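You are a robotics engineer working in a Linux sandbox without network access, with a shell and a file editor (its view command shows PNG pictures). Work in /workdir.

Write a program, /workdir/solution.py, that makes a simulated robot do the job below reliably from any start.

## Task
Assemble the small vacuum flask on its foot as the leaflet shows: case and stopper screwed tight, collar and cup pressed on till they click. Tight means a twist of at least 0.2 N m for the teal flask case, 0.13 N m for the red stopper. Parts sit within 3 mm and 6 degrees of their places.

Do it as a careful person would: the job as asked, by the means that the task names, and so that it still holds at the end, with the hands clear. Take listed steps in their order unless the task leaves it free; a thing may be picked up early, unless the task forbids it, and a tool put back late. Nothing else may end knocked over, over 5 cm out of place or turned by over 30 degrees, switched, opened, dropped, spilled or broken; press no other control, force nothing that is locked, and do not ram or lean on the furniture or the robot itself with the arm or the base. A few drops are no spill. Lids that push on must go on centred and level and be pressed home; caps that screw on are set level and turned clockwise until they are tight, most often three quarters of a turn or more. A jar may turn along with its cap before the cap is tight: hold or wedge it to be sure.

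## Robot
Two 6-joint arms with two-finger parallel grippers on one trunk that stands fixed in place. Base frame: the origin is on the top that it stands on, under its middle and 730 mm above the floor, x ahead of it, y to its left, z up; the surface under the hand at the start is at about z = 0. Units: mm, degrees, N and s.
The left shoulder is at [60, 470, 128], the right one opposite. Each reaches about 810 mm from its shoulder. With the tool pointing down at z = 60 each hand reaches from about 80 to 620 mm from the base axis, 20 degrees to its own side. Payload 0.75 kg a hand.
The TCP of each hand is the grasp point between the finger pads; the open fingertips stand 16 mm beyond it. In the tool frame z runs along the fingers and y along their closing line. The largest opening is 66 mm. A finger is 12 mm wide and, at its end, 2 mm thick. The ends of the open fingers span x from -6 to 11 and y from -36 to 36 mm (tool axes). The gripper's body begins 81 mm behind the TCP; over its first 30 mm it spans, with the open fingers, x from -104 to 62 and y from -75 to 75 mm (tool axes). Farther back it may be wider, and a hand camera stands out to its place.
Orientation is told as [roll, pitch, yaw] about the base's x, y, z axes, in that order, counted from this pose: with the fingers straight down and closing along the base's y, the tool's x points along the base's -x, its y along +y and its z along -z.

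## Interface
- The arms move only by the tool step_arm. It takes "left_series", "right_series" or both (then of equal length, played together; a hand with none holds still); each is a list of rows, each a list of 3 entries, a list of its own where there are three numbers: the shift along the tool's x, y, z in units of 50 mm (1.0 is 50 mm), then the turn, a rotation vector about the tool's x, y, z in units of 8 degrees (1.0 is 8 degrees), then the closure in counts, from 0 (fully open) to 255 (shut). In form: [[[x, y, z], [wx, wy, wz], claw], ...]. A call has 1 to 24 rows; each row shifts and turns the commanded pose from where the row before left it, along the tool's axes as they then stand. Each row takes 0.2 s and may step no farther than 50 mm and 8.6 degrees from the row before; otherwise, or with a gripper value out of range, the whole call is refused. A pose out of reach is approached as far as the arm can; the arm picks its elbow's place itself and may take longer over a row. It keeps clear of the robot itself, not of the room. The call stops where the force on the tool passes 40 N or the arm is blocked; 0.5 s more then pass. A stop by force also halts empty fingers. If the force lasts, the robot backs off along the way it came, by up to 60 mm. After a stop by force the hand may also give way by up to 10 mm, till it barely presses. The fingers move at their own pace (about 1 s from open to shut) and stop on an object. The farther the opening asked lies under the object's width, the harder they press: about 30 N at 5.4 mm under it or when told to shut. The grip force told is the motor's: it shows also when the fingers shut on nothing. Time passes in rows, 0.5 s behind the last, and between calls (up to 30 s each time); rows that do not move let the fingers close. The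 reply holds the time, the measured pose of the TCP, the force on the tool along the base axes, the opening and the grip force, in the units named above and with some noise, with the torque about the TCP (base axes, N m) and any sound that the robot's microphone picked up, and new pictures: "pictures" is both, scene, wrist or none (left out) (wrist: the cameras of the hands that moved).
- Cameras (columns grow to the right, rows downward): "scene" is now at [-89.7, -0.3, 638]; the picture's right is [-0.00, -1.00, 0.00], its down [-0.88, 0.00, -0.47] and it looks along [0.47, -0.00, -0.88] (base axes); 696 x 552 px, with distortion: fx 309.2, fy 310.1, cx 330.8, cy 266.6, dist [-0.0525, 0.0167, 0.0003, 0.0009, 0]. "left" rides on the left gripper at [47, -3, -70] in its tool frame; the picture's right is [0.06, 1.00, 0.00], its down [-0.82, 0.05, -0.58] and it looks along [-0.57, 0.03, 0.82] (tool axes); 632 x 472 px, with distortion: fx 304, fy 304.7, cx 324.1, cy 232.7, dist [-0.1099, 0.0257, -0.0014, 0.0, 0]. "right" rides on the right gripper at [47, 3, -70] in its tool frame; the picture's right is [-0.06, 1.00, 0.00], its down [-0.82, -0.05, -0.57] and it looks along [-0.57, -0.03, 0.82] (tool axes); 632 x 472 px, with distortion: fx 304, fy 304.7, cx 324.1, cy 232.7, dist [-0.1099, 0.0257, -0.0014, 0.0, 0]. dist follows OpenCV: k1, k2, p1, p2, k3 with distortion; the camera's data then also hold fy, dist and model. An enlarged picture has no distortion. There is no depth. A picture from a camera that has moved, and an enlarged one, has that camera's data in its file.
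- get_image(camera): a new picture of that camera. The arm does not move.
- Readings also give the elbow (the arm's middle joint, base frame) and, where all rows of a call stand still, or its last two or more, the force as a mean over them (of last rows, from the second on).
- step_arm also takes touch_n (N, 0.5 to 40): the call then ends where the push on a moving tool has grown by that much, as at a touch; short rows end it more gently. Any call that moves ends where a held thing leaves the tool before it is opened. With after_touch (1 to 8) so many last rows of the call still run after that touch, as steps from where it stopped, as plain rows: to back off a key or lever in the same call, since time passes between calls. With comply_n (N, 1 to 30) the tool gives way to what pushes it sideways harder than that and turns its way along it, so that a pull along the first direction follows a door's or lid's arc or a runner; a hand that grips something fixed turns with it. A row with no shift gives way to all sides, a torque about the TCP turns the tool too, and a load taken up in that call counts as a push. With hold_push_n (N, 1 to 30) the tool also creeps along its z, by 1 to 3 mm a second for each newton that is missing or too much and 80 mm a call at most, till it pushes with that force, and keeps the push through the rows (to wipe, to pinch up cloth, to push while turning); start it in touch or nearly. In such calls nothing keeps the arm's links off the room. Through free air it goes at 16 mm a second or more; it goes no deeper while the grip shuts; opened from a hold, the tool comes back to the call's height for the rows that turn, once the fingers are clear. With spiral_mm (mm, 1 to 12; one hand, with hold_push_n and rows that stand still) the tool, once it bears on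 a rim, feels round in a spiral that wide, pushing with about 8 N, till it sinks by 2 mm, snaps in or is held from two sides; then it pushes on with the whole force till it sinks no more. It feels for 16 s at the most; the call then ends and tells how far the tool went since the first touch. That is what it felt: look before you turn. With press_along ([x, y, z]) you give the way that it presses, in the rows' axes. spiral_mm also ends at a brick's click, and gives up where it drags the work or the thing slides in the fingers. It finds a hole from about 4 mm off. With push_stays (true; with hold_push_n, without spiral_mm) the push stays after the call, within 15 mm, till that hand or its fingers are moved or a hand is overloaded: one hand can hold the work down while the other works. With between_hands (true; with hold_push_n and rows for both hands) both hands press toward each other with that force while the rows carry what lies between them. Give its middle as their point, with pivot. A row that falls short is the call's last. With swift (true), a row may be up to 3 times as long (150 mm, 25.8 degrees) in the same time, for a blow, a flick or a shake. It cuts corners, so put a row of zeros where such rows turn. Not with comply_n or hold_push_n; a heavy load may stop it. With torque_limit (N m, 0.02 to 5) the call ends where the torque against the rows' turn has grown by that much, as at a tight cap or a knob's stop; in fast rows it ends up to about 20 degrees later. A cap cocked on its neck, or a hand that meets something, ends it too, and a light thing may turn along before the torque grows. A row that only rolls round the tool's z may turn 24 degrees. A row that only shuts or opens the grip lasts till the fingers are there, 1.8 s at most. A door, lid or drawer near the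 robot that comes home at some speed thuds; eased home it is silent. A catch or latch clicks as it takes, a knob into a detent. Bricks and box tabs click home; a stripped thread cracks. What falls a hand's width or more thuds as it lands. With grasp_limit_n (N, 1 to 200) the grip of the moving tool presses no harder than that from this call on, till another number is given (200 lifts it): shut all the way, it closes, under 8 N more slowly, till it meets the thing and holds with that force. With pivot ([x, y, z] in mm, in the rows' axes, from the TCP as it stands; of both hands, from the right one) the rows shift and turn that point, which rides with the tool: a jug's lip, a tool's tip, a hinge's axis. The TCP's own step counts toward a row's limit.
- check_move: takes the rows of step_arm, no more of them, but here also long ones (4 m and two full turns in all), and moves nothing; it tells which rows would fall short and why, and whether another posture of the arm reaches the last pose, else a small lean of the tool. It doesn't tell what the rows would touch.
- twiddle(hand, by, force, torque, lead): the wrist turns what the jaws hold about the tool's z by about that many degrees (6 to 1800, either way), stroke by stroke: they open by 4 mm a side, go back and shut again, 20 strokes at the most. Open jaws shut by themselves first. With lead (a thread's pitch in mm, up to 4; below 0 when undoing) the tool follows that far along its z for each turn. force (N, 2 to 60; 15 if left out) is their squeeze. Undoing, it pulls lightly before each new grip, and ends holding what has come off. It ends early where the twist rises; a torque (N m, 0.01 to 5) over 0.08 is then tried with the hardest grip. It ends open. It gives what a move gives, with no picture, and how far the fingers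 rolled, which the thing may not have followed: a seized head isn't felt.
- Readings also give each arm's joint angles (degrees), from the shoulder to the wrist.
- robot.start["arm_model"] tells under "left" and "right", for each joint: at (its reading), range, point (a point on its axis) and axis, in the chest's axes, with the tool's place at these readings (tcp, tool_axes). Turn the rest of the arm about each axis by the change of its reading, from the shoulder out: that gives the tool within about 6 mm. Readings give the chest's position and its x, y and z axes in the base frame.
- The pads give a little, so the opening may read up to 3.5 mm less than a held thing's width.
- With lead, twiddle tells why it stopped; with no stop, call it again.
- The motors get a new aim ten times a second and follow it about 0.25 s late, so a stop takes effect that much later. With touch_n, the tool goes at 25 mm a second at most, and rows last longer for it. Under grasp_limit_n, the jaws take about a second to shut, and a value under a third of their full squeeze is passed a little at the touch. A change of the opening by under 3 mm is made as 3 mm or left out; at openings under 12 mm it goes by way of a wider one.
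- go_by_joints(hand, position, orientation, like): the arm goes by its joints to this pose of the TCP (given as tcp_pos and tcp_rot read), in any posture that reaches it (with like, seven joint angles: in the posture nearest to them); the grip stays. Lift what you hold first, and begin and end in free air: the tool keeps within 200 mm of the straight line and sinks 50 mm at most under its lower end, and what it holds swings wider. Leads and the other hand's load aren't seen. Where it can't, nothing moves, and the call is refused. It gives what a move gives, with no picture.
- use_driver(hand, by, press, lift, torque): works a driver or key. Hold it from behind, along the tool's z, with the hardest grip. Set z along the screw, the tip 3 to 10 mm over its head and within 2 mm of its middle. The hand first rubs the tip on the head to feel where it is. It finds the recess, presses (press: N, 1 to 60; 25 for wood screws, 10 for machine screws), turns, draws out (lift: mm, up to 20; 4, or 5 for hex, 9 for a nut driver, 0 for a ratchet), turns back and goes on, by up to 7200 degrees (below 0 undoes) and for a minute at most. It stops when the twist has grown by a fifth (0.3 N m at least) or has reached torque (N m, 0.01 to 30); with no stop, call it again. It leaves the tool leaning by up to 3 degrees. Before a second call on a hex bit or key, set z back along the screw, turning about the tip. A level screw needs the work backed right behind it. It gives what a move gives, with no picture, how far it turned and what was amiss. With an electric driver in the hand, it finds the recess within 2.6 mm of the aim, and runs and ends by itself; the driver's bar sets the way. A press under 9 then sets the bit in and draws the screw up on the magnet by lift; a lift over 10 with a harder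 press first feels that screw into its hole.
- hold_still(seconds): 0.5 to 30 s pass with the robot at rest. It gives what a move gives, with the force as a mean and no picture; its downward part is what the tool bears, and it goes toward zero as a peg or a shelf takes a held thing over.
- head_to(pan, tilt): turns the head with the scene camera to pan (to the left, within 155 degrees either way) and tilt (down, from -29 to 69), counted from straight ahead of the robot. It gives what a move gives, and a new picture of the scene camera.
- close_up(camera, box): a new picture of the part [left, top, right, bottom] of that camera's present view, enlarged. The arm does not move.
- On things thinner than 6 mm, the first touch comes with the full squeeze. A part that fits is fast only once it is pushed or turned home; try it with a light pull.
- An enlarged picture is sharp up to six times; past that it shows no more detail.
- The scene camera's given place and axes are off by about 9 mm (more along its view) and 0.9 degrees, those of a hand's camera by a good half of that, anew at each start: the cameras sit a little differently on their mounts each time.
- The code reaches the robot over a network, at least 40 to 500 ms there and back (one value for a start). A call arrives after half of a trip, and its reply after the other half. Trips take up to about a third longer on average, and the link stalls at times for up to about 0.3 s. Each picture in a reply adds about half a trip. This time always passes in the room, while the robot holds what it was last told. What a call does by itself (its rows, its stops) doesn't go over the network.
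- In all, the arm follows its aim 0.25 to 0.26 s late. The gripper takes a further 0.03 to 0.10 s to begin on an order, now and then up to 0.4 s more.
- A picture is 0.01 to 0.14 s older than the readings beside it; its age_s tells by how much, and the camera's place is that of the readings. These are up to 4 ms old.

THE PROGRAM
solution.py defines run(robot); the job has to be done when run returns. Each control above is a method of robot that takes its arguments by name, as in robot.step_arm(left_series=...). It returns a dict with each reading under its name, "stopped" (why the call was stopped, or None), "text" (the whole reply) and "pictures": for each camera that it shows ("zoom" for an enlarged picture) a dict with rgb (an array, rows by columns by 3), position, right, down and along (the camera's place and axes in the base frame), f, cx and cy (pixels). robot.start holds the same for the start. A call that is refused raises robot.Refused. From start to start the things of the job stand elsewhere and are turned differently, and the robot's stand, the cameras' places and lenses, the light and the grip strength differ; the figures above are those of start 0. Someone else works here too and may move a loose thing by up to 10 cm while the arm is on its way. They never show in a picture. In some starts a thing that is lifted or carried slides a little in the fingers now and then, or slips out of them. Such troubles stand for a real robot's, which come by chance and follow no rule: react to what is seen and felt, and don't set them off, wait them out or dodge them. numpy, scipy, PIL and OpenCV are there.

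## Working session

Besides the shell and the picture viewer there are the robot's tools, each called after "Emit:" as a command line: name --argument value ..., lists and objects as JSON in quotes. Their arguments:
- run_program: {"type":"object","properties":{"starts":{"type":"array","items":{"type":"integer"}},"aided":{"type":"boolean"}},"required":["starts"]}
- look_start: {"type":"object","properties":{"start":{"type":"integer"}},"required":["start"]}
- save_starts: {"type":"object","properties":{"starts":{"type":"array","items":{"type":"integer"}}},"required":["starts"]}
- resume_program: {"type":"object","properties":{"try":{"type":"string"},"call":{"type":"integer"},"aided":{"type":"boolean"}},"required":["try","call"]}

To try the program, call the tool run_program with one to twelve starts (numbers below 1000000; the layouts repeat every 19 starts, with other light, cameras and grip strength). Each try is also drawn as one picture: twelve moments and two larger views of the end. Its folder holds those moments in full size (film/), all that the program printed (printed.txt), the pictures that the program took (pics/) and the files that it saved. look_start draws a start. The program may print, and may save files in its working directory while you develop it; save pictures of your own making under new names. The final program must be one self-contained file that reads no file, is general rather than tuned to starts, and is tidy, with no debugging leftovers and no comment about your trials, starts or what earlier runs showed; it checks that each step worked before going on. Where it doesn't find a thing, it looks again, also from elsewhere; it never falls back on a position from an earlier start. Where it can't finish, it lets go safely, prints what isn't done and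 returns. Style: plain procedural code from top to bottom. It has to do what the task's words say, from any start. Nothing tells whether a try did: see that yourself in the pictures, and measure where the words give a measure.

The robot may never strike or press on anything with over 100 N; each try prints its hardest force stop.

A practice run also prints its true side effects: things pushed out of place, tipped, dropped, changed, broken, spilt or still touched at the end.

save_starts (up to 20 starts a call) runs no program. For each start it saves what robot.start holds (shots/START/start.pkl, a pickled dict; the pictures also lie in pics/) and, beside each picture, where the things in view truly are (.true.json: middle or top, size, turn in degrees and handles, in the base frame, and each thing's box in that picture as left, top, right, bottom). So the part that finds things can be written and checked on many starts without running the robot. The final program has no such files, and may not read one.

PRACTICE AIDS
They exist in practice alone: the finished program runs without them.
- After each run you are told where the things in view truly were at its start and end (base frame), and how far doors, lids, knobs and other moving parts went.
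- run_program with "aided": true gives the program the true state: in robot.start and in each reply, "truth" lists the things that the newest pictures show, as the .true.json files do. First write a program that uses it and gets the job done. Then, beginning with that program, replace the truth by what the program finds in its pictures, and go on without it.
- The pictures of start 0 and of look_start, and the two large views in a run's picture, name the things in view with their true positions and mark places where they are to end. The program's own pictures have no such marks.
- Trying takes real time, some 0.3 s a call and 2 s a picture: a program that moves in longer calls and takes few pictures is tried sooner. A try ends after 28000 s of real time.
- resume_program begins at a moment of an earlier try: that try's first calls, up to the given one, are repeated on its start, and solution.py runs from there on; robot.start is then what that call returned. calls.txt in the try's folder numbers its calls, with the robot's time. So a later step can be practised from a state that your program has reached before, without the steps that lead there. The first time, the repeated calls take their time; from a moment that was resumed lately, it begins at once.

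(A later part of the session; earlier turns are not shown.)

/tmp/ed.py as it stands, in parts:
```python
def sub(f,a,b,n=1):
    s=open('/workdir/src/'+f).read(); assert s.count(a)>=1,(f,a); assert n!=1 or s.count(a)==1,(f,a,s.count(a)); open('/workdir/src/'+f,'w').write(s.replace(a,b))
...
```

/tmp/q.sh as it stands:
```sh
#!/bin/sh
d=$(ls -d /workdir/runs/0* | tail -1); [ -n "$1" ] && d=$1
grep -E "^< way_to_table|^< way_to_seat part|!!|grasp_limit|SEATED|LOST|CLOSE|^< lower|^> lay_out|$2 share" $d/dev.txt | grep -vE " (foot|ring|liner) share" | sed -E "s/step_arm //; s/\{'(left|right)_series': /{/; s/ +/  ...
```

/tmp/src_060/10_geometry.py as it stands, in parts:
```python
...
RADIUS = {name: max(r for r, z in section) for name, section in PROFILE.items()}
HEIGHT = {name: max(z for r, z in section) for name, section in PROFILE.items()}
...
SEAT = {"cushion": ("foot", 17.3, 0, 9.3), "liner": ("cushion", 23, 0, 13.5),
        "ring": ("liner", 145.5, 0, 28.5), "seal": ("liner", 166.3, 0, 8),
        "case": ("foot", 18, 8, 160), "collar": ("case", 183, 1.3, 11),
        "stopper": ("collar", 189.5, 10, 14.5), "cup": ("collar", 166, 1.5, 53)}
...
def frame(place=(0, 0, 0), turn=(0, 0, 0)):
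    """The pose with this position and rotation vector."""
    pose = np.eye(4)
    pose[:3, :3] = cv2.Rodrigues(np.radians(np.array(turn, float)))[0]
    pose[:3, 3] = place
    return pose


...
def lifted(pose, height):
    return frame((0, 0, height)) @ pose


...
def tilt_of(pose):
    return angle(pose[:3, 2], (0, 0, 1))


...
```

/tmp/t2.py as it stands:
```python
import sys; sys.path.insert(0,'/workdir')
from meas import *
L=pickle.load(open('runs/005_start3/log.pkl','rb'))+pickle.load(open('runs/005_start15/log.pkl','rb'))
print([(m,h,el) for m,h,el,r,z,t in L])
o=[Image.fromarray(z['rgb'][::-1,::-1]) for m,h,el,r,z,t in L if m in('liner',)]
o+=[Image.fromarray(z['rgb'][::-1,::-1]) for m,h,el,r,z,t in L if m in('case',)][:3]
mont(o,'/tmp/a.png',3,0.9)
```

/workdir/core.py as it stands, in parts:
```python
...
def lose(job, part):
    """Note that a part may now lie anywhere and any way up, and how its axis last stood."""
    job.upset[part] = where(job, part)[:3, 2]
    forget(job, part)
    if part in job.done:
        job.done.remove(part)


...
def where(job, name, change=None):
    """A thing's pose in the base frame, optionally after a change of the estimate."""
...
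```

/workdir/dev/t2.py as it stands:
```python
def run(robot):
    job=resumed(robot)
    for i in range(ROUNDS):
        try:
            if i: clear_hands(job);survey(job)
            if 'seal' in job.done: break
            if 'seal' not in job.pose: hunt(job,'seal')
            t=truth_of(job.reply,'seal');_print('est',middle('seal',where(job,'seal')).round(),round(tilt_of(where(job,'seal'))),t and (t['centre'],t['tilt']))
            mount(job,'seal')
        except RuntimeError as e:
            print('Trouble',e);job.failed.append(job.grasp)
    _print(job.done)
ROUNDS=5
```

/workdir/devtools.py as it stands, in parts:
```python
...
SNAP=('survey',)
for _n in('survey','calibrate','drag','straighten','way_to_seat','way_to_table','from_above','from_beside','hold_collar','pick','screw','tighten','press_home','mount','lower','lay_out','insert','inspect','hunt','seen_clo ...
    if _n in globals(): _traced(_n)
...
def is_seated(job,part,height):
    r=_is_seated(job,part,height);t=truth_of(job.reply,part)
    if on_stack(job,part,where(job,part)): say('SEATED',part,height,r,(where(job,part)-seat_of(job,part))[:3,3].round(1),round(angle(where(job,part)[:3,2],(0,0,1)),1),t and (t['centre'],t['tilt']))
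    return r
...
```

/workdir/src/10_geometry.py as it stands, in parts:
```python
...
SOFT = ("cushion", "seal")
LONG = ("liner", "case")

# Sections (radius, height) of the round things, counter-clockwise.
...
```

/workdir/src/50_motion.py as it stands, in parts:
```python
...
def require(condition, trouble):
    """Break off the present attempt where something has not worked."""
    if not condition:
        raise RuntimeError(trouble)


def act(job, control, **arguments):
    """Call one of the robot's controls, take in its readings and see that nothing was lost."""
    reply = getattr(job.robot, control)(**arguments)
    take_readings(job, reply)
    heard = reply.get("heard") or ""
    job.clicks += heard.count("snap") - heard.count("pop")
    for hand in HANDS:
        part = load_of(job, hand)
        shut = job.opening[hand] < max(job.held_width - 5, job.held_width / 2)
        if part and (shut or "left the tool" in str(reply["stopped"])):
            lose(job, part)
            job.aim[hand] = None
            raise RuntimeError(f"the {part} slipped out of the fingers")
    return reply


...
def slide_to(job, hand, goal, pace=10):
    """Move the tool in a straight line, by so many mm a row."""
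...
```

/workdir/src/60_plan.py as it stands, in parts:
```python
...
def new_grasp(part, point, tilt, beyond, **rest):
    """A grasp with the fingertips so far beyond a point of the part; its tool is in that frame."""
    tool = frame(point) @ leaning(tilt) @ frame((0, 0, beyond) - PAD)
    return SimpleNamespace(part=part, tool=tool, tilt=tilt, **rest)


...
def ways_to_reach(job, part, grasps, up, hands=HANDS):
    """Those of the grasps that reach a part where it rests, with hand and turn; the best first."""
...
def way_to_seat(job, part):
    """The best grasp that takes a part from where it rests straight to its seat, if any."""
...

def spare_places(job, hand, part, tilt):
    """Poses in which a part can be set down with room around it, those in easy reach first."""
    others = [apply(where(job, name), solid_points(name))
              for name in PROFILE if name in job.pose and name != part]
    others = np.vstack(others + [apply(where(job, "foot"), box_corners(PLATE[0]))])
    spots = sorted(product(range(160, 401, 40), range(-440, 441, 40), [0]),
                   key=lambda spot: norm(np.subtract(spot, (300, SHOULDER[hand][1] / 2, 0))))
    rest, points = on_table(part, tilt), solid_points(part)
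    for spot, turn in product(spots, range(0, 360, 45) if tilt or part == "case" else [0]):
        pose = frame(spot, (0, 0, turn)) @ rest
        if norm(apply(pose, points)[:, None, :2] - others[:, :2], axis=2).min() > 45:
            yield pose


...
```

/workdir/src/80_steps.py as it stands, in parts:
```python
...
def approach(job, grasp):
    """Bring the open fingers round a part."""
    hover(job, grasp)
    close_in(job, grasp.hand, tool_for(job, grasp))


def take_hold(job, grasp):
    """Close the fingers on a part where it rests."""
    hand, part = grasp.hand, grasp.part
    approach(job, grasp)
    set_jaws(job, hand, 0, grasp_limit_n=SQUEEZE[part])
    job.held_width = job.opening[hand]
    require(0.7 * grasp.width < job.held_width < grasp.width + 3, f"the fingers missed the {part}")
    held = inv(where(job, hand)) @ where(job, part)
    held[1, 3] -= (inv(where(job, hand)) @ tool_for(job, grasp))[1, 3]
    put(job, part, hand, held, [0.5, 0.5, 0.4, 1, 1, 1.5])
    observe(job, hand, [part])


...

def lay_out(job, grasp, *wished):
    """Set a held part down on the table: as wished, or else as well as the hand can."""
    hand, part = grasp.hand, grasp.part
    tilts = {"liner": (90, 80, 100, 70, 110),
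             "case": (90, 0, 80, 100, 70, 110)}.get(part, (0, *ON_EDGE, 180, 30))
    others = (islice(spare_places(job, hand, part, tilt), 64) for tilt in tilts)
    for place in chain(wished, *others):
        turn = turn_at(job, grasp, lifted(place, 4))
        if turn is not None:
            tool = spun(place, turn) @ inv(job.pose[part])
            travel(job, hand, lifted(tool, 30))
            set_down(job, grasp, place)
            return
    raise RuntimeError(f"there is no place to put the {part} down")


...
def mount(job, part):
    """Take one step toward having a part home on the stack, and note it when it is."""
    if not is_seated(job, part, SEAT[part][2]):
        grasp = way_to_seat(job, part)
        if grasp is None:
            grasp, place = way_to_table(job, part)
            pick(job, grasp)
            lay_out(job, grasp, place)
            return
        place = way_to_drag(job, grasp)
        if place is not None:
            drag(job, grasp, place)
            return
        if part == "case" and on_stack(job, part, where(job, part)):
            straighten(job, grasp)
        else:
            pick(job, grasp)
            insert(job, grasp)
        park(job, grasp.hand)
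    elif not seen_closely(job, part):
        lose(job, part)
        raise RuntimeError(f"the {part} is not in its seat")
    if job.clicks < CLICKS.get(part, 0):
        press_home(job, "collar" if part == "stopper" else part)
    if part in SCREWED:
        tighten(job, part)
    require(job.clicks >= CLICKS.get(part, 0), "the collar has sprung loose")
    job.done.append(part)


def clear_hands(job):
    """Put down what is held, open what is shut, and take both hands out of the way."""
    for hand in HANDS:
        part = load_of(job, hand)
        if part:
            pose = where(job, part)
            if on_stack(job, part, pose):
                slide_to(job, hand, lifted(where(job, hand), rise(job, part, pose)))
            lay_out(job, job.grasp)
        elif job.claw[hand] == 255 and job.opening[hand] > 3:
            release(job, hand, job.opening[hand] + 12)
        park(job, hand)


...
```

```bash
cd /workdir && python3 - <<'E'
exec(open('/tmp/ed.py').read())
sub('10_geometry.py','''LONG = ("liner", "case")
''','''FLAT = ("cushion", "ring", "seal")
LONG = ("liner", "case")
''')
sub('50_motion.py','shut = job.opening[hand] < max(job.held_width - 5, job.held_width / 2)','shut = job.opening[hand] < (job.held_width - 5 if job.held_width > 15 else 1)')
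sub('80_steps.py','''    require(0.7 * grasp.width < job.held_width < grasp.width + 3, f"the fingers missed the {part}")
''','''    require(-max(4, 0.3 * grasp.width) < job.held_width - grasp.width < 3.5,
            f"the fingers missed the {part}")
''')
sub('80_steps.py','job.claw[hand] == 255 and job.opening[hand] > 3','job.claw[hand] == 255 and job.opening[hand] > 1')
sub('60_plan.py','''def spare_places(''','''def way_to_topple(job, part):
    """A pose of the fingertips before the top face of a flat part that stands on edge, if any."""
    if part not in FLAT or abs(tilt_of(where(job, part)) - 90) > 15:
        return None
    grasps = [new_grasp(part, (-0.6 * side * RADIUS[part], 0, HEIGHT[part] + 12), side * tilt, 0,
                        opening=12, back=45, cost=abs(tilt - 75) / 30)
              for side in (-1, 1) for tilt in (90, 75, 60, 45)]
    return next(iter(ways_to_reach(job, part, grasps, 30)), None)


def spare_places(''')
sub('80_steps.py','''def lay_out(job''','''def topple(job, grasp):
    """Tip a part that stands on its edge over, so that it lies the right way up."""
    hand, part = grasp.hand, grasp.part
    approach(job, grasp)
    shift = -(HEIGHT[part] + 14) * where(job, part)[:3, 2]
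    slide_to(job, hand, frame(shift) @ where(job, hand), 4)
    slide_to(job, hand, lifted(where(job, hand), 30))
    lose(job, part)


def lay_out(job''')
sub('80_steps.py','''    if not is_seated(job, part, SEAT[part][2]):
        grasp = way_to_seat(job, part)
''','''    if not is_seated(job, part, SEAT[part][2]):
        grasp = way_to_topple(job, part)
        if grasp is not None:
            topple(job, grasp)
            return
        grasp = way_to_seat(job, part)
''')
E
sed -i "s/for _n in('survey',/for _n in('way_to_topple','survey',/" devtools.py; sed -i 's/\^< way_to_table|/^< way_to_t[a-z]* [p[]|/' /tmp/q.sh; sed -i 's/ROUNDS=5/ROUNDS=6/' dev/t2.py
./build.sh devtools.py /tmp/state.py dev/t2.py
```

```text
(no output)
```

Emit:
resume_program --try "062_start107" --call 204 --aided true

```text
start 107: the program ran to its end; ended at 465 s after 93 calls; force stops 0; side effects: none; picture: runs/066_start107/film.png
truly, at the start (base frame, mm): black liner cushion middle [137.0, 228.0, 10.0], turned 5.0 degrees; silvered glass liner middle [347.0, -49.0, 24.0], turned -83.0 degrees; orange shoulder ring middle [217.0, 306.0, 7.0], turned -24.0 degrees; white mouth seal middle [355.0, 207.0, 6.0], turned 86.0 degrees; teal flask case middle [145.0, -93.0, 24.0], turned 49.0 degrees; cream pouring collar middle [94.0, 124.0, 11.0], turned 23.0 degrees; red stopper middle [260.0, -287.0, 15.0], turned 125.0 degrees; cream cup middle [121.0, -232.0, 29.0], turned -12.0 degrees; flask leaflet middle [524.0, 30.0, 133.0], turned -90.0 degrees; flask foot middle [200.0, 30.0, 16.0], turned -90.0 degrees
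truly, at the end (base frame, mm): black liner cushion middle [200.0, 30.0, 27.0], turned 39.0 degrees; silvered glass liner middle [200.0, 29.0, 99.0], turned -139.0 degrees; orange shoulder ring middle [200.0, 29.0, 152.0], turned 27.0 degrees; white mouth seal middle [200.0, 29.0, 172.0], turned -69.0 degrees; teal flask case middle [145.0, -93.0, 24.0], turned 49.0 degrees; cream pouring collar middle [94.0, 124.0, 11.0], turned 23.0 degrees; red stopper middle [260.0, -287.0, 15.0], turned 125.0 degrees; cream cup middle [121.0, -232.0, 29.0], turned -12.0 degrees; burnt flower die middle [170.0, 640.0, 16.0], turned -90.0 degrees; silver foil guide middle [210.0, 820.0, 40.0], turned -90.0 degrees; new flower die middle [210.0, 820.0, 32.0], turned -90.0 degrees; black die frame middle [210.0, 820.0, 29.0], turned -90.0 degrees
est [330. 195.   5.] 180 ([331.0, 196.0, 6.0], 180)
est [285. 241.  19.] 90 ([286.0, 241.0, 18.0], 90)
est [287. 266.   6.] 0 ([287.0, 266.0, 6.0], 0)
['cushion', 'liner', 'ring', 'seal']
```

```bash
cd /workdir && /tmp/q.sh | grep -v share | head -50
```

```text
< way_to_table ['tilt=145 back=42 cost=4.6 hand=left turn=300', '[280. 246. 19.] axis [-0. -1. 0.]']
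 CLOSE seal left [-0.6 -0.5 -0.6] calls 3
 #213 353.6s l {10} at [320.1 209.9 15.7] F [0.4, 0.2, 2.6] open 6.3 grip 15.1 
> lay_out
< lower 0.4
< way_to_topple tilt=75 opening=12 back=45 cost=0.6 hand=left turn=0
 CLOSE seal left [0.7 0.4 0.5] calls 2
< way_to_seat tilt=30 back=42.5 cost=1.3 hand=left turn=230
 CLOSE seal left [-0.8 -0.3 -0.3] calls 10
 #266 428.5s l {10} at [298.4 258.9 20.6] F [-0.2, -0.1, 1.5] open 9.4 grip 17.2 
< lower 11.5
< lower 6.2
< lower 1.5
SEATED seal 0 True [-0.3 -0.2 1.2] 0.3 ([200.0, 29.0, 172.0], 0)
```

```bash
cd /workdir && ls && ls runs | tail -20 && wc -l src/*.py && cat build.sh && cat /tmp/q.sh && cat dev/t2.py && cat mkstate.py
```

```text
__pycache__
build.sh
core.py
dev
devtools.py
fing.py
lib0.py
meas.py
mkstate.py
mont.py
pics
plate.py
runs
shots
solution.py
src
start0
sysid.py
sysid2.py
061_start96
061_start97
061_start98
061_start99
062_start104
062_start105
062_start106
062_start107
062_start108
062_start109
062_start110
062_start111
062_start112
062_start113
062_start114
062_start115
063_start107
064_start107
065_start107
066_start107
  223 src/10_geometry.py
  202 src/20_estimate.py
  315 src/30_outline.py
  238 src/40_find.py
  193 src/50_motion.py
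  372 src/60_plan.py
  214 src/70_look.py
  399 src/80_steps.py
 2156 total
#!/bin/sh
# usage: build.sh [extra files...]
cd /workdir; cat src/[0-9]*.py > core.py; cat core.py "$@" > solution.py; python3 -m py_compile solution.py
#!/bin/sh
d=$(ls -d /workdir/runs/0* | tail -1); [ -n "$1" ] && d=$1
grep -E "^< way_to_t[a-z]* [p[]|^< way_to_seat part|!!|grasp_limit|SEATED|LOST|CLOSE|^< lower|^> lay_out|$2 share" $d/dev.txt | grep -vE " (foot|ring|liner) share" | sed -E "s/step_arm //; s/\{'(left|right)_series': /{/; s/ +/ /g; s/ cpu.*//; s/part=seal //; s/width=[0-9]* opening=[0-9]* //; s/2, 'grasp_limit_n': //; s/ surprise.*est-true/ e/; s/(\.[0-9])[0-9]{5,}/\1/" | cut -c1-120
def run(robot):
    job=resumed(robot)
    for i in range(ROUNDS):
        try:
            if i: clear_hands(job);survey(job)
            if 'seal' in job.done: break
            if 'seal' not in job.pose: hunt(job,'seal')
            t=truth_of(job.reply,'seal');_print('est',middle('seal',where(job,'seal')).round(),round(tilt_of(where(job,'seal'))),t and (t['centre'],t['tilt']))
            mount(job,'seal')
        except RuntimeError as e:
            print('Trouble',e);job.failed.append(job.grasp)
    _print(job.done)
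ROUNDS=6
import sys,pickle,base64,zlib,numpy as np
d=pickle.load(open(sys.argv[1],'rb'))
if isinstance(d,tuple): d=d[2]
if not d.get('lens'): d['lens']={h:dict(f=304,fy=304.7,cx=324,cy=233,dist=[-.11,.026,0,0,0],size=np.array([632,472])) for h in('left','right')}
open('/tmp/state.py','w').write(f"STATE={base64.b64encode(zlib.compress(pickle.dumps(d)))!r}\nSTATE_CALL={sys.argv[2]}\n")
```

```bash
cd /workdir && sed -n 1,520p src/80_steps.py
```

```text
# ---------------------------------------------------------------- taking and placing

def hover(job, grasp):
    """Bring the open fingers up to a part, looking at it twice on the way."""
    hand, part = grasp.hand, grasp.part

    def look():
        before = where(job, part)
        if not observe(job, hand, [part]):
            if not on_stack(job, part, before):
                job.vacant.append(middle(part, before))
                forget(job, part)
            raise RuntimeError(f"the {part} is not where it was")
        require(abs(gap(before, where(job, part))[5]) < 15, f"the {part} is turned otherwise")

    job.grasp = grasp
    set_jaws(job, hand, grasp.opening)
    travel(job, hand, backed(hand, tool_for(job, grasp), grasp.back))
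    loosen(job, part, [2, 2, 0, 0, 0, 1])
    look()
    settle(job, hand, backed(hand, tool_for(job, grasp), grasp.back - 22), within=2.5)
    look()


def approach(job, grasp):
    """Bring the open fingers round a part."""
    hover(job, grasp)
    close_in(job, grasp.hand, tool_for(job, grasp))


def take_hold(job, grasp):
    """Close the fingers on a part where it rests."""
    hand, part = grasp.hand, grasp.part
    approach(job, grasp)
    set_jaws(job, hand, 0, grasp_limit_n=SQUEEZE[part])
    job.held_width = job.opening[hand]
    require(-max(4, 0.3 * grasp.width) < job.held_width - grasp.width < 3.5,
            f"the fingers missed the {part}")
    held = inv(where(job, hand)) @ where(job, part)
    held[1, 3] -= (inv(where(job, hand)) @ tool_for(job, grasp))[1, 3]
    put(job, part, hand, held, [0.5, 0.5, 0.4, 1, 1, 1.5])
    observe(job, hand, [part])


def pick(job, grasp):
    """Take a part from where it rests and lift it."""
    hand, part = grasp.hand, grasp.part
    up = rise(job, part, where(job, part))
    take_hold(job, grasp)
    slide_to(job, hand, lifted(where(job, hand), up))
    require(observe(job, hand, [part]), f"the {part} sits badly in the fingers")


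def release(job, hand, opening):
    """Let go of what a hand holds, and draw the fingers back from it."""
    part = load_of(job, hand)
    if part and push(job, hand) > 5:
        take_aim(job, hand)
    if part:
        put(job, part, None, where(job, part), [1, 1, 1, 1.5, 1.5, 0.1])
    set_jaws(job, hand, opening)
    if part in LONG and tilt_of(where(job, part)) < 30:
        # Drawn straight back, a finger that brushed it or its handle would tip it.
        slide_to(job, hand, lifted(where(job, hand), 25), 6)
    slide_to(job, hand, backed(hand, where(job, hand), 45))


def turn_at(job, grasp, goal):
    """The turn about its axis with which the held part is best set down at a goal, if any."""
    hand, part = grasp.hand, grasp.part
    room = room_at(job, hand, part, goal)
    room.opening = grasp.opening
    return best_turn(job, hand, goal, free_turns(job, part), inv(job.pose[part]), room, 45,
                     rise(job, part, goal))[1]


def lower(job, hand, part, goal, height, within):
    """Lower a held part to this height over a goal, or till it bears. Gives the height left."""
    descend(job, hand, job.pose[part][:3, 3], lifted(goal, height)[:3, 3], within,
            goal[2, 3] + SEAT[part][2] + 3)
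    return where(job, part)[2, 3] - goal[2, 3]


def set_down(job, grasp, place):
    """Lower a held part onto the table, and leave it there to be found anew."""
    observe(job, grasp.hand, [grasp.part])
    lower(job, grasp.hand, grasp.part, place, 0, 10)
    release(job, grasp.hand, grasp.opening)
    park(job, grasp.hand)
    lose(job, grasp.part)


def drag(job, grasp, place):
    """Draw a part along the table, where it can't fall."""
    shift = (place - where(job, grasp.part))[:3, 3]
    take_hold(job, grasp)
    slide_to(job, grasp.hand, frame(shift + [0, 0, 2]) @ where(job, grasp.hand), 6)
    set_down(job, grasp, place)


def topple(job, grasp):
    """Tip a part that stands on its edge over, so that it lies the right way up."""
    hand, part = grasp.hand, grasp.part
    approach(job, grasp)
    shift = -(HEIGHT[part] + 14) * where(job, part)[:3, 2]
    slide_to(job, hand, frame(shift) @ where(job, hand), 4)
    slide_to(job, hand, lifted(where(job, hand), 30))
    lose(job, part)


def lay_out(job, grasp, *wished):
    """Set a held part down on the table: as wished, or else as well as the hand can."""
    hand, part = grasp.hand, grasp.part
    tilts = {"liner": (90, 80, 100, 70, 110),
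             "case": (90, 0, 80, 100, 70, 110)}.get(part, (0, *ON_EDGE, 180, 30))
    others = (islice(spare_places(job, hand, part, tilt), 64) for tilt in tilts)
    for place in chain(wished, *others):
        turn = turn_at(job, grasp, lifted(place, 4))
        if turn is not None:
            tool = spun(place, turn) @ inv(job.pose[part])
            travel(job, hand, lifted(tool, 30))
            set_down(job, grasp, place)
            return
    raise RuntimeError(f"there is no place to put the {part} down")


def insert(job, grasp):
    """Bring a held part into its seat and let go of it."""
    hand, part = grasp.hand, grasp.part
    _, _, loose, free = SEAT[part]

    def best_side():
        turn = turn_at(job, grasp, seat_of(job, part))
        require(turn is not None, f"the {part} can't be brought to its seat as it is held")
        return turn

    def tool(height):
        return lifted(spun(seat_of(job, part), turn) @ inv(job.pose[part]), height)

    def look():
        seen = observe(job, hand, [part, "foot", *below[:2]])
        require(part in seen, f"the {part} sits badly in the fingers")
        return seen

    def down(height, within):
        return lower(job, hand, part, seat_of(job, part), height, within)

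    below = stacked(job)
    top = [*below, "foot"][0]
    for _ in range(3):
        turn, held = best_side(), job.pose[part]
        peek(job, hand, tool(free + 5), top)
        require(len(look()) > 1, f"the {top} is not where it was")
        if angle(held[:3, 2], job.pose[part][:3, 2]) > 5:
            turn = best_side()
        travel(job, hand, tool(free + 20))
        settle(job, hand, tool(free + 13), job.pose[part][:3, 3], 2.5)
        down(free + 5, 1.2)
        look()
        if tilt_of(where(job, part)) > 2.5:
            settle(job, hand, tool(free + 8), job.pose[part][:3, 3], 2.5)
        down(free + 1.5, 0.8)
        within = 1 if part in LONG else 0.5
        centre(job, hand, job.pose[part][:3, 3], seat_of(job, part)[:3, 3], within)
        if part == "case" and down(110, 1.5) < 115:
            look()
            slide_to(job, hand, tool(35), 8)
            find_handle(job, look_closer(job, part), 12)
            slide_to(job, hand, tool(25), 4)
            look()
        # The finger inside the seal can meet the liner's rim before the seal is down.
        if down(loose - 1, 1.2) < loose + (7.5 if part == "seal" else 5.5):
            if part == "case" and turn:
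                print("The handle will not point the way that the leaflet shows.")
            release(job, hand, grasp.opening)
            inspect(job, hand, part, loose)
            return
        slide_to(job, hand, lifted(where(job, hand), rise(job, part, where(job, part))))
    raise RuntimeError(f"the {part} does not go into its seat")


def straighten(job, grasp):
    """Stand a leaning case upright; if it were lifted off, the foot might come along."""
    hand, part, loose = grasp.hand, grasp.part, SEAT[grasp.part][2]
    take_hold(job, grasp)
    pose, seat = where(job, part), seat_of(job, part)
    lean = Rotation.align_vectors([(0, 0, 1)], [pose[:3, 2]])[0].as_rotvec(degrees=True)
    goal = frame(lifted(seat, loose + 2)[:3, 3], lean) @ frame(-pose[:3, 3]) @ pose
    slide_to(job, hand, goal @ inv(job.pose[part]), 3)
    observe(job, hand, [part, "foot"])
    lower(job, hand, part, seat, loose - 1, 0.8)
    release(job, hand, grasp.opening)
    inspect(job, hand, part, loose)


def is_seated(job, part, height):
    """Whether a part is level, centred and no higher than this over its seat."""
    pose = where(job, part)
    x, y, z = (pose - seat_of(job, part))[:3, 3]
    return np.hypot(x, y) < 2.5 and z < height + 3.8 and tilt_of(pose) < 4.5


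def inspect(job, hand, part, height):
    """See that a part which was let go of rests in its seat, at about this height."""
    picture = photograph(job, hand)
    measure(job, picture, "foot")
    put_in_seat(job, part, height)
    if not track(job, picture, part, [3, 3, 4, 8, 8, 0]):
        require(seen_closely(job, part), f"the {part} is not in its seat")
    require(is_seated(job, part, height), f"the {part} sits askew")


# ---------------------------------------------------------------- making fast

# For the screwed parts: how deep the fingers reach down them, the jaws' opening, their
# squeeze, and the twist (N m) to end at.
SCREWED = {"case": (11, 62, 28, 0.3), "stopper": (9, 50, 20, 0.22)}
# How many catches have to have clicked in when a part is done.
CLICKS = {"collar": 1, "stopper": 1, "cup": 2}


def turn_down(job, hand, rows, pace, torque):
    """Turn what the fingers hold clockwise under a light push. True where the twist ended it."""
    for _ in range(0, rows, 20):
        steps = [np.array([0, 0, 0, 0, 0, pace])] * 20
        send_rows(job, hand, steps, hold_push_n=3, torque_limit=torque)
        if job.reply["stopped"]:
            return "torque" in job.reply["stopped"]
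    return False


def press(job, hand, force, **options):
    downward = (-where(job, hand)[2, :3]).tolist()
    send_rows(job, hand, [np.zeros(6)] * 10, hold_push_n=force, press_along=downward, **options)


def hold_collar(job, hand):
    """Grip the collar from the side and keep it down, as it would turn with the stopper."""
    approach(job, from_beside(job, hand, "collar", 11))
    set_jaws(job, hand, 0, grasp_limit_n=20)
    require(job.opening[hand] > 40, "the fingers missed the collar")
    press(job, hand, 3, push_stays=True)


def screw(job, grasp, squeeze, strokes, lowest=-np.inf):
    """Turn a part, stroke by stroke, till it is this low or its twist stops even a slow turn."""
    hand, part, clicks = grasp.hand, grasp.part, job.clicks
    torque, tight = SCREWED[part][3], False

    def tool():
        return spun(upright(part, where(job, part)), grasp.turn) @ grasp.tool

    hover(job, grasp)
    for _ in range(strokes):
        wound = np.r_[job.joints[hand][:5], -160 * JOINT_SIGN[hand][5]]
        follow(job, hand, joint_path(hand, job.joints[hand], wound, 35))
        loosen(job, part, [0.5, 0.5, 3, 0.3, 0.3, 0])
        require(part in observe(job, hand, ["foot", part]), f"the {part} is not where it was")
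        if upright(part, where(job, part))[2, 3] < SEAT[part][1] + lowest:
            break
        rolled = inv(tool()) @ where(job, hand)
        close_in(job, hand, spun(tool(), np.degrees(np.arctan2(rolled[1, 0], rolled[0, 0]))))
        set_jaws(job, hand, 0, grasp_limit_n=squeeze)
        require(job.opening[hand] > grasp.opening - 25, f"the fingers missed the {part}")
        tight = turn_down(job, hand, 60, 5, torque) and turn_down(job, hand, 20, 1, torque)
        take_aim(job, hand)
        set_jaws(job, hand, grasp.opening)
        # The fingers creep down as they turn, and must be clear before the wrist unwinds.
        slide_to(job, hand, lifted(where(job, hand), (tool() - where(job, hand))[2, 3] + 15))
        if tight or job.clicks < clicks:
            break
    slide_to(job, hand, backed(hand, where(job, hand), 30))
    require(job.clicks >= clicks, "the collar has sprung loose")
    return tight


def tighten(job, part):
    """Screw a part tight. The stopper is first run down lightly, so as not to cock the collar."""
    depth, opening, squeeze, _ = SCREWED[part]
    grasp = from_above(job, part, depth, opening, (0, 1.5, 3))
    hand, helper = grasp.hand, other_hand(grasp.hand)
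    if part == "stopper":
        screw(job, grasp, 11, 4, 1.5)
        park(job, hand)
        hold_collar(job, helper)
    require(screw(job, grasp, squeeze, 8), f"the {part} does not get tight")
    if part == "stopper":
        release(job, helper, 66)
    inspect(job, hand, part, 0)


def press_home(job, part):
    """Press on a part with both fingertips, harder and harder, till it clicks."""
    opening = 20 if part == "cup" else 42 if "stopper" in stacked(job) else 36
    grasp = from_above(job, part, -4, opening, (0, 10, -10, 20, -20))
    hand = grasp.hand
    approach(job, grasp)
    for force in (8, 16, 23, 30):
        if force < 20 or job.clicks < CLICKS[part]:
            press(job, hand, force)
    take_aim(job, hand)
    slide_to(job, hand, backed(hand, where(job, hand), 12))
    release(job, hand, 60)
    require(job.clicks >= CLICKS[part], f"the {part} did not click")
    inspect(job, hand, part, 0)
    park(job, hand)


# ---------------------------------------------------------------- the job

def mount(job, part):
    """Take one step toward having a part home on the stack, and note it when it is."""
    if not is_seated(job, part, SEAT[part][2]):
        grasp = way_to_topple(job, part)
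        if grasp is not None:
            topple(job, grasp)
            return
        grasp = way_to_seat(job, part)
        if grasp is None:
            grasp, place = way_to_table(job, part)
            pick(job, grasp)
            lay_out(job, grasp, place)
            return
        place = way_to_drag(job, grasp)
        if place is not None:
            drag(job, grasp, place)
            return
        if part == "case" and on_stack(job, part, where(job, part)):
            straighten(job, grasp)
        else:
            pick(job, grasp)
            insert(job, grasp)
        park(job, grasp.hand)
    elif not seen_closely(job, part):
        lose(job, part)
        raise RuntimeError(f"the {part} is not in its seat")
    if job.clicks < CLICKS.get(part, 0):
        press_home(job, "collar" if part == "stopper" else part)
    if part in SCREWED:
        tighten(job, part)
    require(job.clicks >= CLICKS.get(part, 0), "the collar has sprung loose")
    job.done.append(part)


def clear_hands(job):
    """Put down what is held, open what is shut, and take both hands out of the way."""
    for hand in HANDS:
        part = load_of(job, hand)
        if part:
            pose = where(job, part)
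            if on_stack(job, part, pose):
                slide_to(job, hand, lifted(where(job, hand), rise(job, part, pose)))
            lay_out(job, job.grasp)
        elif job.claw[hand] == 255 and job.opening[hand] > 1:
            release(job, hand, job.opening[hand] + 12)
        park(job, hand)


def let_go(job):
    """As a last resort, lower what is still held till it bears, and open the fingers."""
    for hand in HANDS:
        with suppress(RuntimeError, job.robot.Refused):
            if load_of(job, hand):
                park(job, hand)
                for _ in range(100):
                    if push(job, hand) > 6:
                        break
                    sink(job, hand, 4)
                release(job, hand, 66)


def run(robot):
    job = new_job(robot)
    aim_head(job)
    for _ in range(40):
        try:
            clear_hands(job)
            if len(job.failed) > 14:
                break
            survey(job)
            if len(job.done) == len(PARTS):
                print("The flask is assembled.")
                return
            if "foot" not in job.pose:
                hunt(job, "foot")
            for hand in HANDS:
                if hand not in job.calibrated:
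                    calibrate(job, hand)
            part = PARTS[len(job.done)]
            if part not in job.pose:
                hunt(job, part)
            mount(job, part)
        except Exception as trouble:
            print(f"Trouble: {trouble}.")
            job.failed.append(job.grasp)
            if len(job.failed) % 4 == 0:
                job.calibrated.clear()
    let_go(job)
    print("Not done: " + ", ".join(PARTS[len(job.done):]) + ".")
```

```bash
cd /workdir && cat src/60_plan.py
```

```text
# ---------------------------------------------------------------- keeping clear

@lru_cache(maxsize=None)
def hand_points(opening):
    """Points on the gripper's faces in the tool frame, and which are on the fingers' ends."""
    sections = np.vstack([np.linspace(a, b, 3, endpoint=False) for a, b in zip(FINGER, FINGER[1:])])
    points = [(x, side * (opening / 2 + y), z) for z, x0, x1, thick in sections
              for x in (x0, (x0 + x1) / 2, x1) for y in (0, thick) for side in (-1, 1)]
    for low, high in PALM:
        grid = product(*(np.linspace(a, b, int((b - a) / 22) + 2) for a, b in zip(low, high)))
        points += [point for point in grid if ((point == low) | (point == high)).any()]
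    return np.array(points), np.array(points)[:, 2] > -60


def cylinder(start, end, radius):
    axis = np.subtract(end, start)
    pose = frame(start)
    pose[:3, :3] = Rotation.align_vectors([axis], [(0, 0, 1)])[0].as_matrix()
    return inv(pose), radius, norm(axis)


def other_hand(hand):
    return HANDS[hand == "left"]


def surroundings(job, hand, touched=()):
    """What a hand has to keep clear of, mostly as cylinders; its finger ends may meet `touched`."""
    other = other_hand(hand)
    elbow, wrist = (link[:3, 3] for link in link_poses(other, job.joints[other])[2:4])
    solids = [(*cylinder(*piece), np.inf, False) for piece in (*TRUNK, (elbow, wrist, 45))]
    blocks = [(inv(where(job, other)), hand_boxes(job.opening[other]))]
    load = np.zeros((0, 3))
    for name in PROFILE:
        if name in job.pose and job.parent[name] == hand:
            load = apply(job.pose[name], np.r_[hull_points(name), solid_points(name)])
        elif name in job.pose:
            pose = where(job, name)
            solids.append((inv(pose), RADIUS[name], HEIGHT[name], np.inf, name in touched))
            if name == "foot":
                solids.append((inv(pose), 46, 15, np.inf, False))
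                blocks.append((inv(pose), np.r_[PLATE[:1], NEXT_DOOR]))
            if name == "case":
                top = middle(name, pose)[2] + (47 if abs(pose[2, 2]) > 0.9 else 25)
                solids.append((inv(pose @ frame((0, 0, 52))), 53, 80, top, name in touched))
    into, radius, length, top, allowed = map(np.array, zip(*solids))
    return SimpleNamespace(into=into, radius=radius[:, None], length=length[:, None],
                           top=top[:, None], allowed=allowed, blocks=blocks, load=load,
                           leaflet=job.leaflet, opening=round(job.opening[hand]))


def clearance(hand, joints, room):
    """The least distance of an arm and its load from the surroundings."""
    links = link_poses(hand, joints)
    local, ends = hand_points(room.opening)
    forearm = apply(links[2], [(x, 0, 0) for x in range(0, 301, 50)])
    points = np.r_[apply(links[6], np.r_[local, room.load]), forearm]
    ends = np.r_[ends, np.ones(len(room.load), bool), np.zeros(len(forearm), bool)]
    x, y, z = (room.into[:, :3, :3] @ points.T + room.into[:, :3, 3:]).transpose(1, 0, 2)
    beside = np.sqrt(x * x + y * y) - room.radius
    beyond = abs(z - room.length / 2) - room.length / 2
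    away = np.maximum(np.maximum(beside, beyond), points[:, 2] - room.top)
    away[np.ix_(room.allowed, ends)] = np.inf
    away = np.minimum(away.min(0), points[:, 2] + 2 * ends)
    for into, boxes in room.blocks:
        local = apply(into, points).T
        outside = np.maximum(boxes[:, 0, :, None] - local, local - boxes[:, 1, :, None])
        away = np.minimum(away, outside.max(1).min(0))
    if room.leaflet is not None:
        x, y, z = apply(inv(room.leaflet), points).T
        _, half, high = LEAFLET.max(0)
        away = np.minimum(away, np.max([0.34 * z - 0.94 * x, abs(y) - half, z - high], 0))
    away[-len(forearm):] -= 35
    return away.min()


def awkwardness(job, hand, tool, room, least=3):
    """How unfit a pose of the tool is: near to things or joint limits. Infinite if impossible."""
    joints = joints_for(hand, tool)
    if (joints < JOINT_LOW - 5).any() or (joints > JOINT_HIGH + 5).any():
        return np.inf
    reading = reading_for(job, hand, tool)
    spare = np.minimum(reading - JOINT_LOW, JOINT_HIGH - reading)
    if spare.min() < 0:
        return np.inf
    free = clearance(hand, joints, room)
    if free < least:
        return np.inf
    return (3 * np.exp(-free / 8) + np.exp(-spare / [3, 5, 10, 10, 12, 8]).sum()
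            + (abs(joints[3]) + abs(joints[5])) / 600)


def travel(job, hand, tool):
    """Bring the tool to a pose through free air, by a short way that is clear."""
    if job.aim[hand] is None:
        take_aim(job, hand)
    room = surroundings(job, hand)
    stations = [job.joints[hand], reading_for(job, hand, tool)]
    for pose, up, back in product((where(job, hand), tool), (50, 120, 200, 280), (0, 100, 200)):
        home = (SHOULDER[hand] + [100, 0, 0] - pose[:3, 3]) * [1, 1, 0]
        joints = reading_for(job, hand, frame(home / norm(home) * back + [0, 0, up]) @ pose)
        stations.append(np.clip(joints, JOINT_LOW, JOINT_HIGH))
    places = np.array([link_poses(hand, joints)[6][:3, 3] for joints in stations])

    def free(joints):
        return clearance(hand, joints + joint_errors(hand, joints, job.errors[hand]), room)

    at_ends = np.array([free(joints) for joints in stations[:2]])

    def toll(a, b):
        """What a leg costs beyond its length, for passing nearer to things than is wanted."""
        lack = 0
        for joints in joint_path(hand, stations[a], stations[b], 30):
            from_ends = norm(link_poses(hand, joints)[6][:3, 3] - places[:2], axis=1)
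            lack = max(lack, min(30, *(at_ends - 3 + 0.15 * from_ends)) - free(joints))
            if lack > 10:
                return np.inf
        return 60 * lack

    costs, checked = norm(places[:, None] - places, axis=2) + 30, set()
    while True:
        lengths, onward = dijkstra(costs, indices=1, return_predecessors=True)
        require(lengths[0] < np.inf, f"no way is clear for the {hand} arm")
        legs = [(0, onward[0])]
        while legs[-1][1] != 1:
            legs.append((legs[-1][1], onward[legs[-1][1]]))
        if checked.issuperset(legs):
            break
        for a, b in set(legs) - checked:
            costs[b, a] += toll(a, b)
        checked.update(legs)
    follow(job, hand, [joints for a, b in legs
                       for joints in joint_path(hand, stations[a], stations[b], 35)])


def park(job, hand):
    """Raise a hand in front of its own shoulder, out of the scene camera's way."""
    tool = frame((250, SHOULDER[hand][1], 280)) @ DOWN
    if norm(gap(where(job, hand), tool)) > 15:
        travel(job, hand, tool)


# ---------------------------------------------------------------- choosing grasps

# Where a part may be taken, best first: the height of the pads on it, the lowest that the
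# fingertips may reach, the width between the pads, and how far beside the axis they close.
# The seal would squash, so it is taken by its wall.
HOLDS = {"cushion": [(15, 12, 40, 0)], "ring": [(6, 2, 51, 0)],
         "seal": [(9.5, 3.5, 9, 14.5), (9.5, 3.5, 9, -14.5)],
         "collar": [(19, 12.5, 49, 0)], "stopper": [(22, 14.5, 37, 0)], "cup": [(33, 18, 59, 0)],
         "liner": [(105, 0, 47, 0), (116, 0, 47, 0), (88, 0, 47, 0), (141, 130, 29.5, 0)],
         "case": [(142, 0, 59, 0), (171, 161.5, 45, 0)]}
SQUEEZE = {"cushion": 4, "liner": 25, "ring": 10, "seal": 10, "case": 200, "collar": 15,
           "stopper": 15, "cup": 15}
# The heights at which a part is taken across its whole width, just to shift it or turn it over.
WAISTS = {"cushion": (6, 13), "liner": (40, 70, 105), "ring": (3, 7), "case": (35, 142),
          "collar": (14, 18), "stopper": (17, 23), "cup": (20, 33)}
ON_EDGE = (70, 75, 80, 90)
TURNS = np.arange(0, 360, 10)


def new_grasp(part, point, tilt, beyond, **rest):
    """A grasp with the fingertips so far beyond a point of the part; its tool is in that frame."""
    tool = frame(point) @ leaning(tilt) @ frame((0, 0, beyond) - PAD)
    return SimpleNamespace(part=part, tool=tool, tilt=tilt, **rest)


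def placing_grasps(part):
    """The grasps with which a part can be put into its seat."""
    tilts = (10, 0, 20, -20, 30, -30, 40, -40, 50, -50)
    if part == "seal":
        # The more the finger inside it leans, the farther its tip is from the liner's rim.
        tilts = (30, -30, 20, -20, 10, 0)
    if part in LONG:
        tilts = (-70, -50, -60, -80, -90, -100, -30, 0, 60, 70, 80, 90)
    for (rank, hold), tight, tilt in product(enumerate(HOLDS[part]), (0, 1), tilts):
        height, lowest, width, beside = hold
        drop, lean = np.cos(np.radians(tilt)), abs(np.sin(np.radians(tilt)))
        beyond = min(6 if tight else 14, (height - lowest - 5 * lean) / max(drop, 0.1))
        cost = abs(tilt - tilts[0]) / (25 if part == "cup" else 60) + 0.7 * rank + 1.5 * tight
        if part == "seal":
            cost = tilts.index(tilt) / 3 + 1.5 * tight
        yield new_grasp(part, (0, beside, height), tilt, beyond, width=width,
                        opening=min(66, round(width) + (10 if tight else 18)),
                        back=90 if part in LONG else HEIGHT[part] - lowest + 35, cost=cost)


def shifting_grasps(part):
    """Grasps from any side, for a part that has to be laid out anew."""
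    if part == "seal":
        yield from placing_grasps(part)
        for beside, lean in product((-16, 16), range(-35, 36, 5)):
            yield new_grasp(part, (0, beside, 0), 180 + lean, 5.5, width=5, opening=26, back=42,
                            cost=abs(lean) / 10)
        return
    width = 2 * RADIUS[part]
    for height, beyond, tilt in product(WAISTS[part], (10, 5, 2), range(-180, 180, 5)):
        yield new_grasp(part, (0, 0, height), tilt, beyond, width=width, cost=3 / beyond,
                        opening=min(66, round(width) + 16), back=35 + width / 2 + beyond)


def on_stack(job, part, pose):
    return norm((pose - seat_of(job, part))[:2, 3]) < 15 and pose[2, 3] > 12


def rise(job, part, pose):
    """How far a part has to be lifted from a pose to be free."""
    if on_stack(job, part, pose):
        return max(10, seat_of(job, part)[2, 3] + SEAT[part][3] + 15 - pose[2, 3])
    return 35


def room_at(job, hand, part, pose):
    """The surroundings of an empty hand that works on a part in this pose."""
    trial = imagined(job)
    put(trial, part, None, pose, np.zeros(6))
    stack = ["foot", *stacked(job)] if on_stack(job, part, pose) else []
    return surroundings(trial, hand, [part, *stack])


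def free_turns(job, part):
    """The turns about its axis that a part may take. The handle counts till much has failed."""
    return TURNS[:1] if part == "case" and len(job.failed) < 7 else TURNS


def best_turn(job, hand, pose, turns, grip, room, back, up):
    """The least awkward turn of a grip about a part's axis, with room to draw back and to lift."""
    best = np.inf, None
    for turn in turns:
        tool = spun(pose, turn) @ grip
        cost = 4 * abs(tool[2, 1]) if tool[2, 3] > 100 or tool[2, 2] < -0.3 else np.inf
        if cost < best[0]:
            cost += awkwardness(job, hand, tool, room) / 2
        if cost < best[0]:
            cost += sum(awkwardness(job, hand, other, room)
                        for other in (backed(hand, tool, back), lifted(tool, up))) / 2
        if cost < best[0]:
            best = cost, turn
    return best


def ways_to_reach(job, part, grasps, up, hands=HANDS):
    """Those of the grasps that reach a part where it rests, with hand and turn; the best first."""
    pose, ways = where(job, part), []
    rooms = {hand: room_at(job, hand, part, pose) for hand in hands}
    alike = TURNS.reshape(-1, len(free_turns(job, part)))
    for grasp, hand, turns in product(grasps, hands, alike):
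        rooms[hand].opening = grasp.opening
        cost, turn = best_turn(job, hand, pose, turns, grasp.tool, rooms[hand], grasp.back, up)
        if turn is not None:
            failures = [other for other in job.failed if other and other.part == part
                        and other.hand == hand and abs(other.tilt - grasp.tilt) < 15]
            cost += 0.3 * len(failures) ** 2
            ways.append(SimpleNamespace(**dict(vars(grasp), hand=hand, turn=turn,
                                               cost=grasp.cost + cost)))
    return sorted(ways, key=lambda grasp: grasp.cost)


def best_way(job, part, ways, goal):
    """The one of these grasps by which a part is best set down at the goal, if any."""
    rooms = {hand: room_at(job, hand, part, goal) for hand in HANDS}
    best, up = (np.inf, None), rise(job, part, goal)
    for grasp in ways:
        if grasp.cost < best[0]:
            rooms[grasp.hand].opening = grasp.opening
            cost, _ = best_turn(job, grasp.hand, goal, grasp.turn + free_turns(job, part),
                                grasp.tool, rooms[grasp.hand], 45, up)
            if grasp.cost + cost < best[0]:
                best = grasp.cost + cost, grasp
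    return best[1]


def way_to_seat(job, part):
    """The best grasp that takes a part from where it rests straight to its seat, if any."""
    pose = where(job, part)
    if part in LONG or tilt_of(pose) < 30:
        ways = ways_to_reach(job, part, placing_grasps(part), rise(job, part, pose))
        return best_way(job, part, ways, seat_of(job, part))
    return None


def tool_for(job, grasp):
    return spun(where(job, grasp.part), grasp.turn) @ grasp.tool


def way_to_drag(job, grasp):
    """Where to drag a long part that only the fingertips of a rolled hand can reach, if at all."""
    hand, part, tool = grasp.hand, grasp.part, tool_for(job, grasp)
    if part not in LONG or abs(tool[2, 1]) < 0.5:
        return None
    trial, best = imagined(job), (grasp.cost - 2, None)
    put(trial, part, hand, inv(tool) @ where(job, part), np.zeros(6))
    room = surroundings(trial, hand)
    room.opening = grasp.opening
    for heading in np.radians(range(0, 360, 20)):
        for length in range(20, 181, 20):
            shift = frame((length * np.cos(heading), length * np.sin(heading), 0))
            if awkwardness(job, hand, lifted(shift @ tool, 16), room, 15) == np.inf:
                break
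            put(trial, part, None, shift @ where(job, part), np.zeros(6))
            after = length % 60 == 0 and way_to_seat(trial, part)
            if after and after.cost + length / 200 < best[0]:
                best = after.cost + length / 200, trial.pose[part]
    return best[1]


def way_to_topple(job, part):
    """A pose of the fingertips before the top face of a flat part that stands on edge, if any."""
    if part not in FLAT or abs(tilt_of(where(job, part)) - 90) > 15:
        return None
    grasps = [new_grasp(part, (-0.6 * side * RADIUS[part], 0, HEIGHT[part] + 12), side * tilt, 0,
                        opening=12, back=45, cost=abs(tilt - 75) / 30)
              for side in (-1, 1) for tilt in (90, 75, 60, 45)]
    return next(iter(ways_to_reach(job, part, grasps, 30)), None)


def spare_places(job, hand, part, tilt):
    """Poses in which a part can be set down with room around it, those in easy reach first."""
    others = [apply(where(job, name), solid_points(name))
              for name in PROFILE if name in job.pose and name != part]
    others = np.vstack(others + [apply(where(job, "foot"), box_corners(PLATE[0]))])
    spots = sorted(product(range(160, 401, 40), range(-440, 441, 40), [0]),
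                   key=lambda spot: norm(np.subtract(spot, (300, SHOULDER[hand][1] / 2, 0))))
    rest, points = on_table(part, tilt), solid_points(part)
    for spot, turn in product(spots, range(0, 360, 45) if tilt or part == "case" else [0]):
        pose = frame(spot, (0, 0, turn)) @ rest
        if norm(apply(pose, points)[:, None, :2] - others[:, :2], axis=2).min() > 45:
            yield pose


def clears_table(grasp, pose):
    """Whether the hand stays over the table when it holds a part in this pose."""
    points, ends = hand_points(grasp.opening)
    return any((apply(spun(pose, turn) @ grasp.tool, points)[:, 2] + 2 * ends).min() > 3
               for turn in (0, 90, 180, 270))


def way_to_table(job, part):
    """A grasp and a pose on the table that bring a part nearer to its seat.

    What lies upside down can't be righted in one go: it is first set on its edge.
    """
    pose, usual = where(job, part), RESTS[part][:2 if part == "case" else 1]
    ways = ways_to_reach(job, part, shifting_grasps(part), rise(job, part, pose))
    require(ways, f"neither hand can take the {part} where it lies")
    for tilt in (*usual, *(tilt for tilt in ON_EDGE if tilt < tilt_of(pose) - 30), tilt_of(pose)):
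        rest = lifted(on_table(part, tilt), -1)
        fitting = [grasp for grasp in ways if clears_table(grasp, rest)][:20]
        for place in islice(spare_places(job, ways[0].hand, part, tilt), 40 if fitting else 0):
            grasp = best_way(job, part, fitting, place)
            trial = imagined(job)
            put(trial, part, None, place, np.zeros(6))
            if grasp and (tilt not in usual or way_to_seat(trial, part)):
                return grasp, place
    raise RuntimeError(f"the {part} can't be brought to its seat from how it lies")


def from_above(job, part, depth, opening, tilts):
    """A grasp down a part's axis, with the fingertips this far below its top."""
    grasps = [new_grasp(part, (-PAD[0], 0, HEIGHT[part] - depth), tilt, 0, opening=opening, back=45,
                        cost=abs(tilt) / max(tilts)) for tilt in tilts]
    ways = ways_to_reach(job, part, grasps, 0)
    require(ways, f"neither hand reaches the {part} from above")
    return ways[0]


def from_beside(job, hand, part, height):
    """A grasp that holds a part of the stack and leaves the room above it to the other hand."""
    grasps = [new_grasp(part, (0, 0, height), tilt, 8, opening=66, back=55,
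                        cost=abs(tilt + 90) / 30) for tilt in (-100, -90, -80, -70)]
    ways = ways_to_reach(job, part, grasps, 0, [hand])
    require(ways, f"the {hand} hand does not reach the {part} from beside")
    return ways[0]
```

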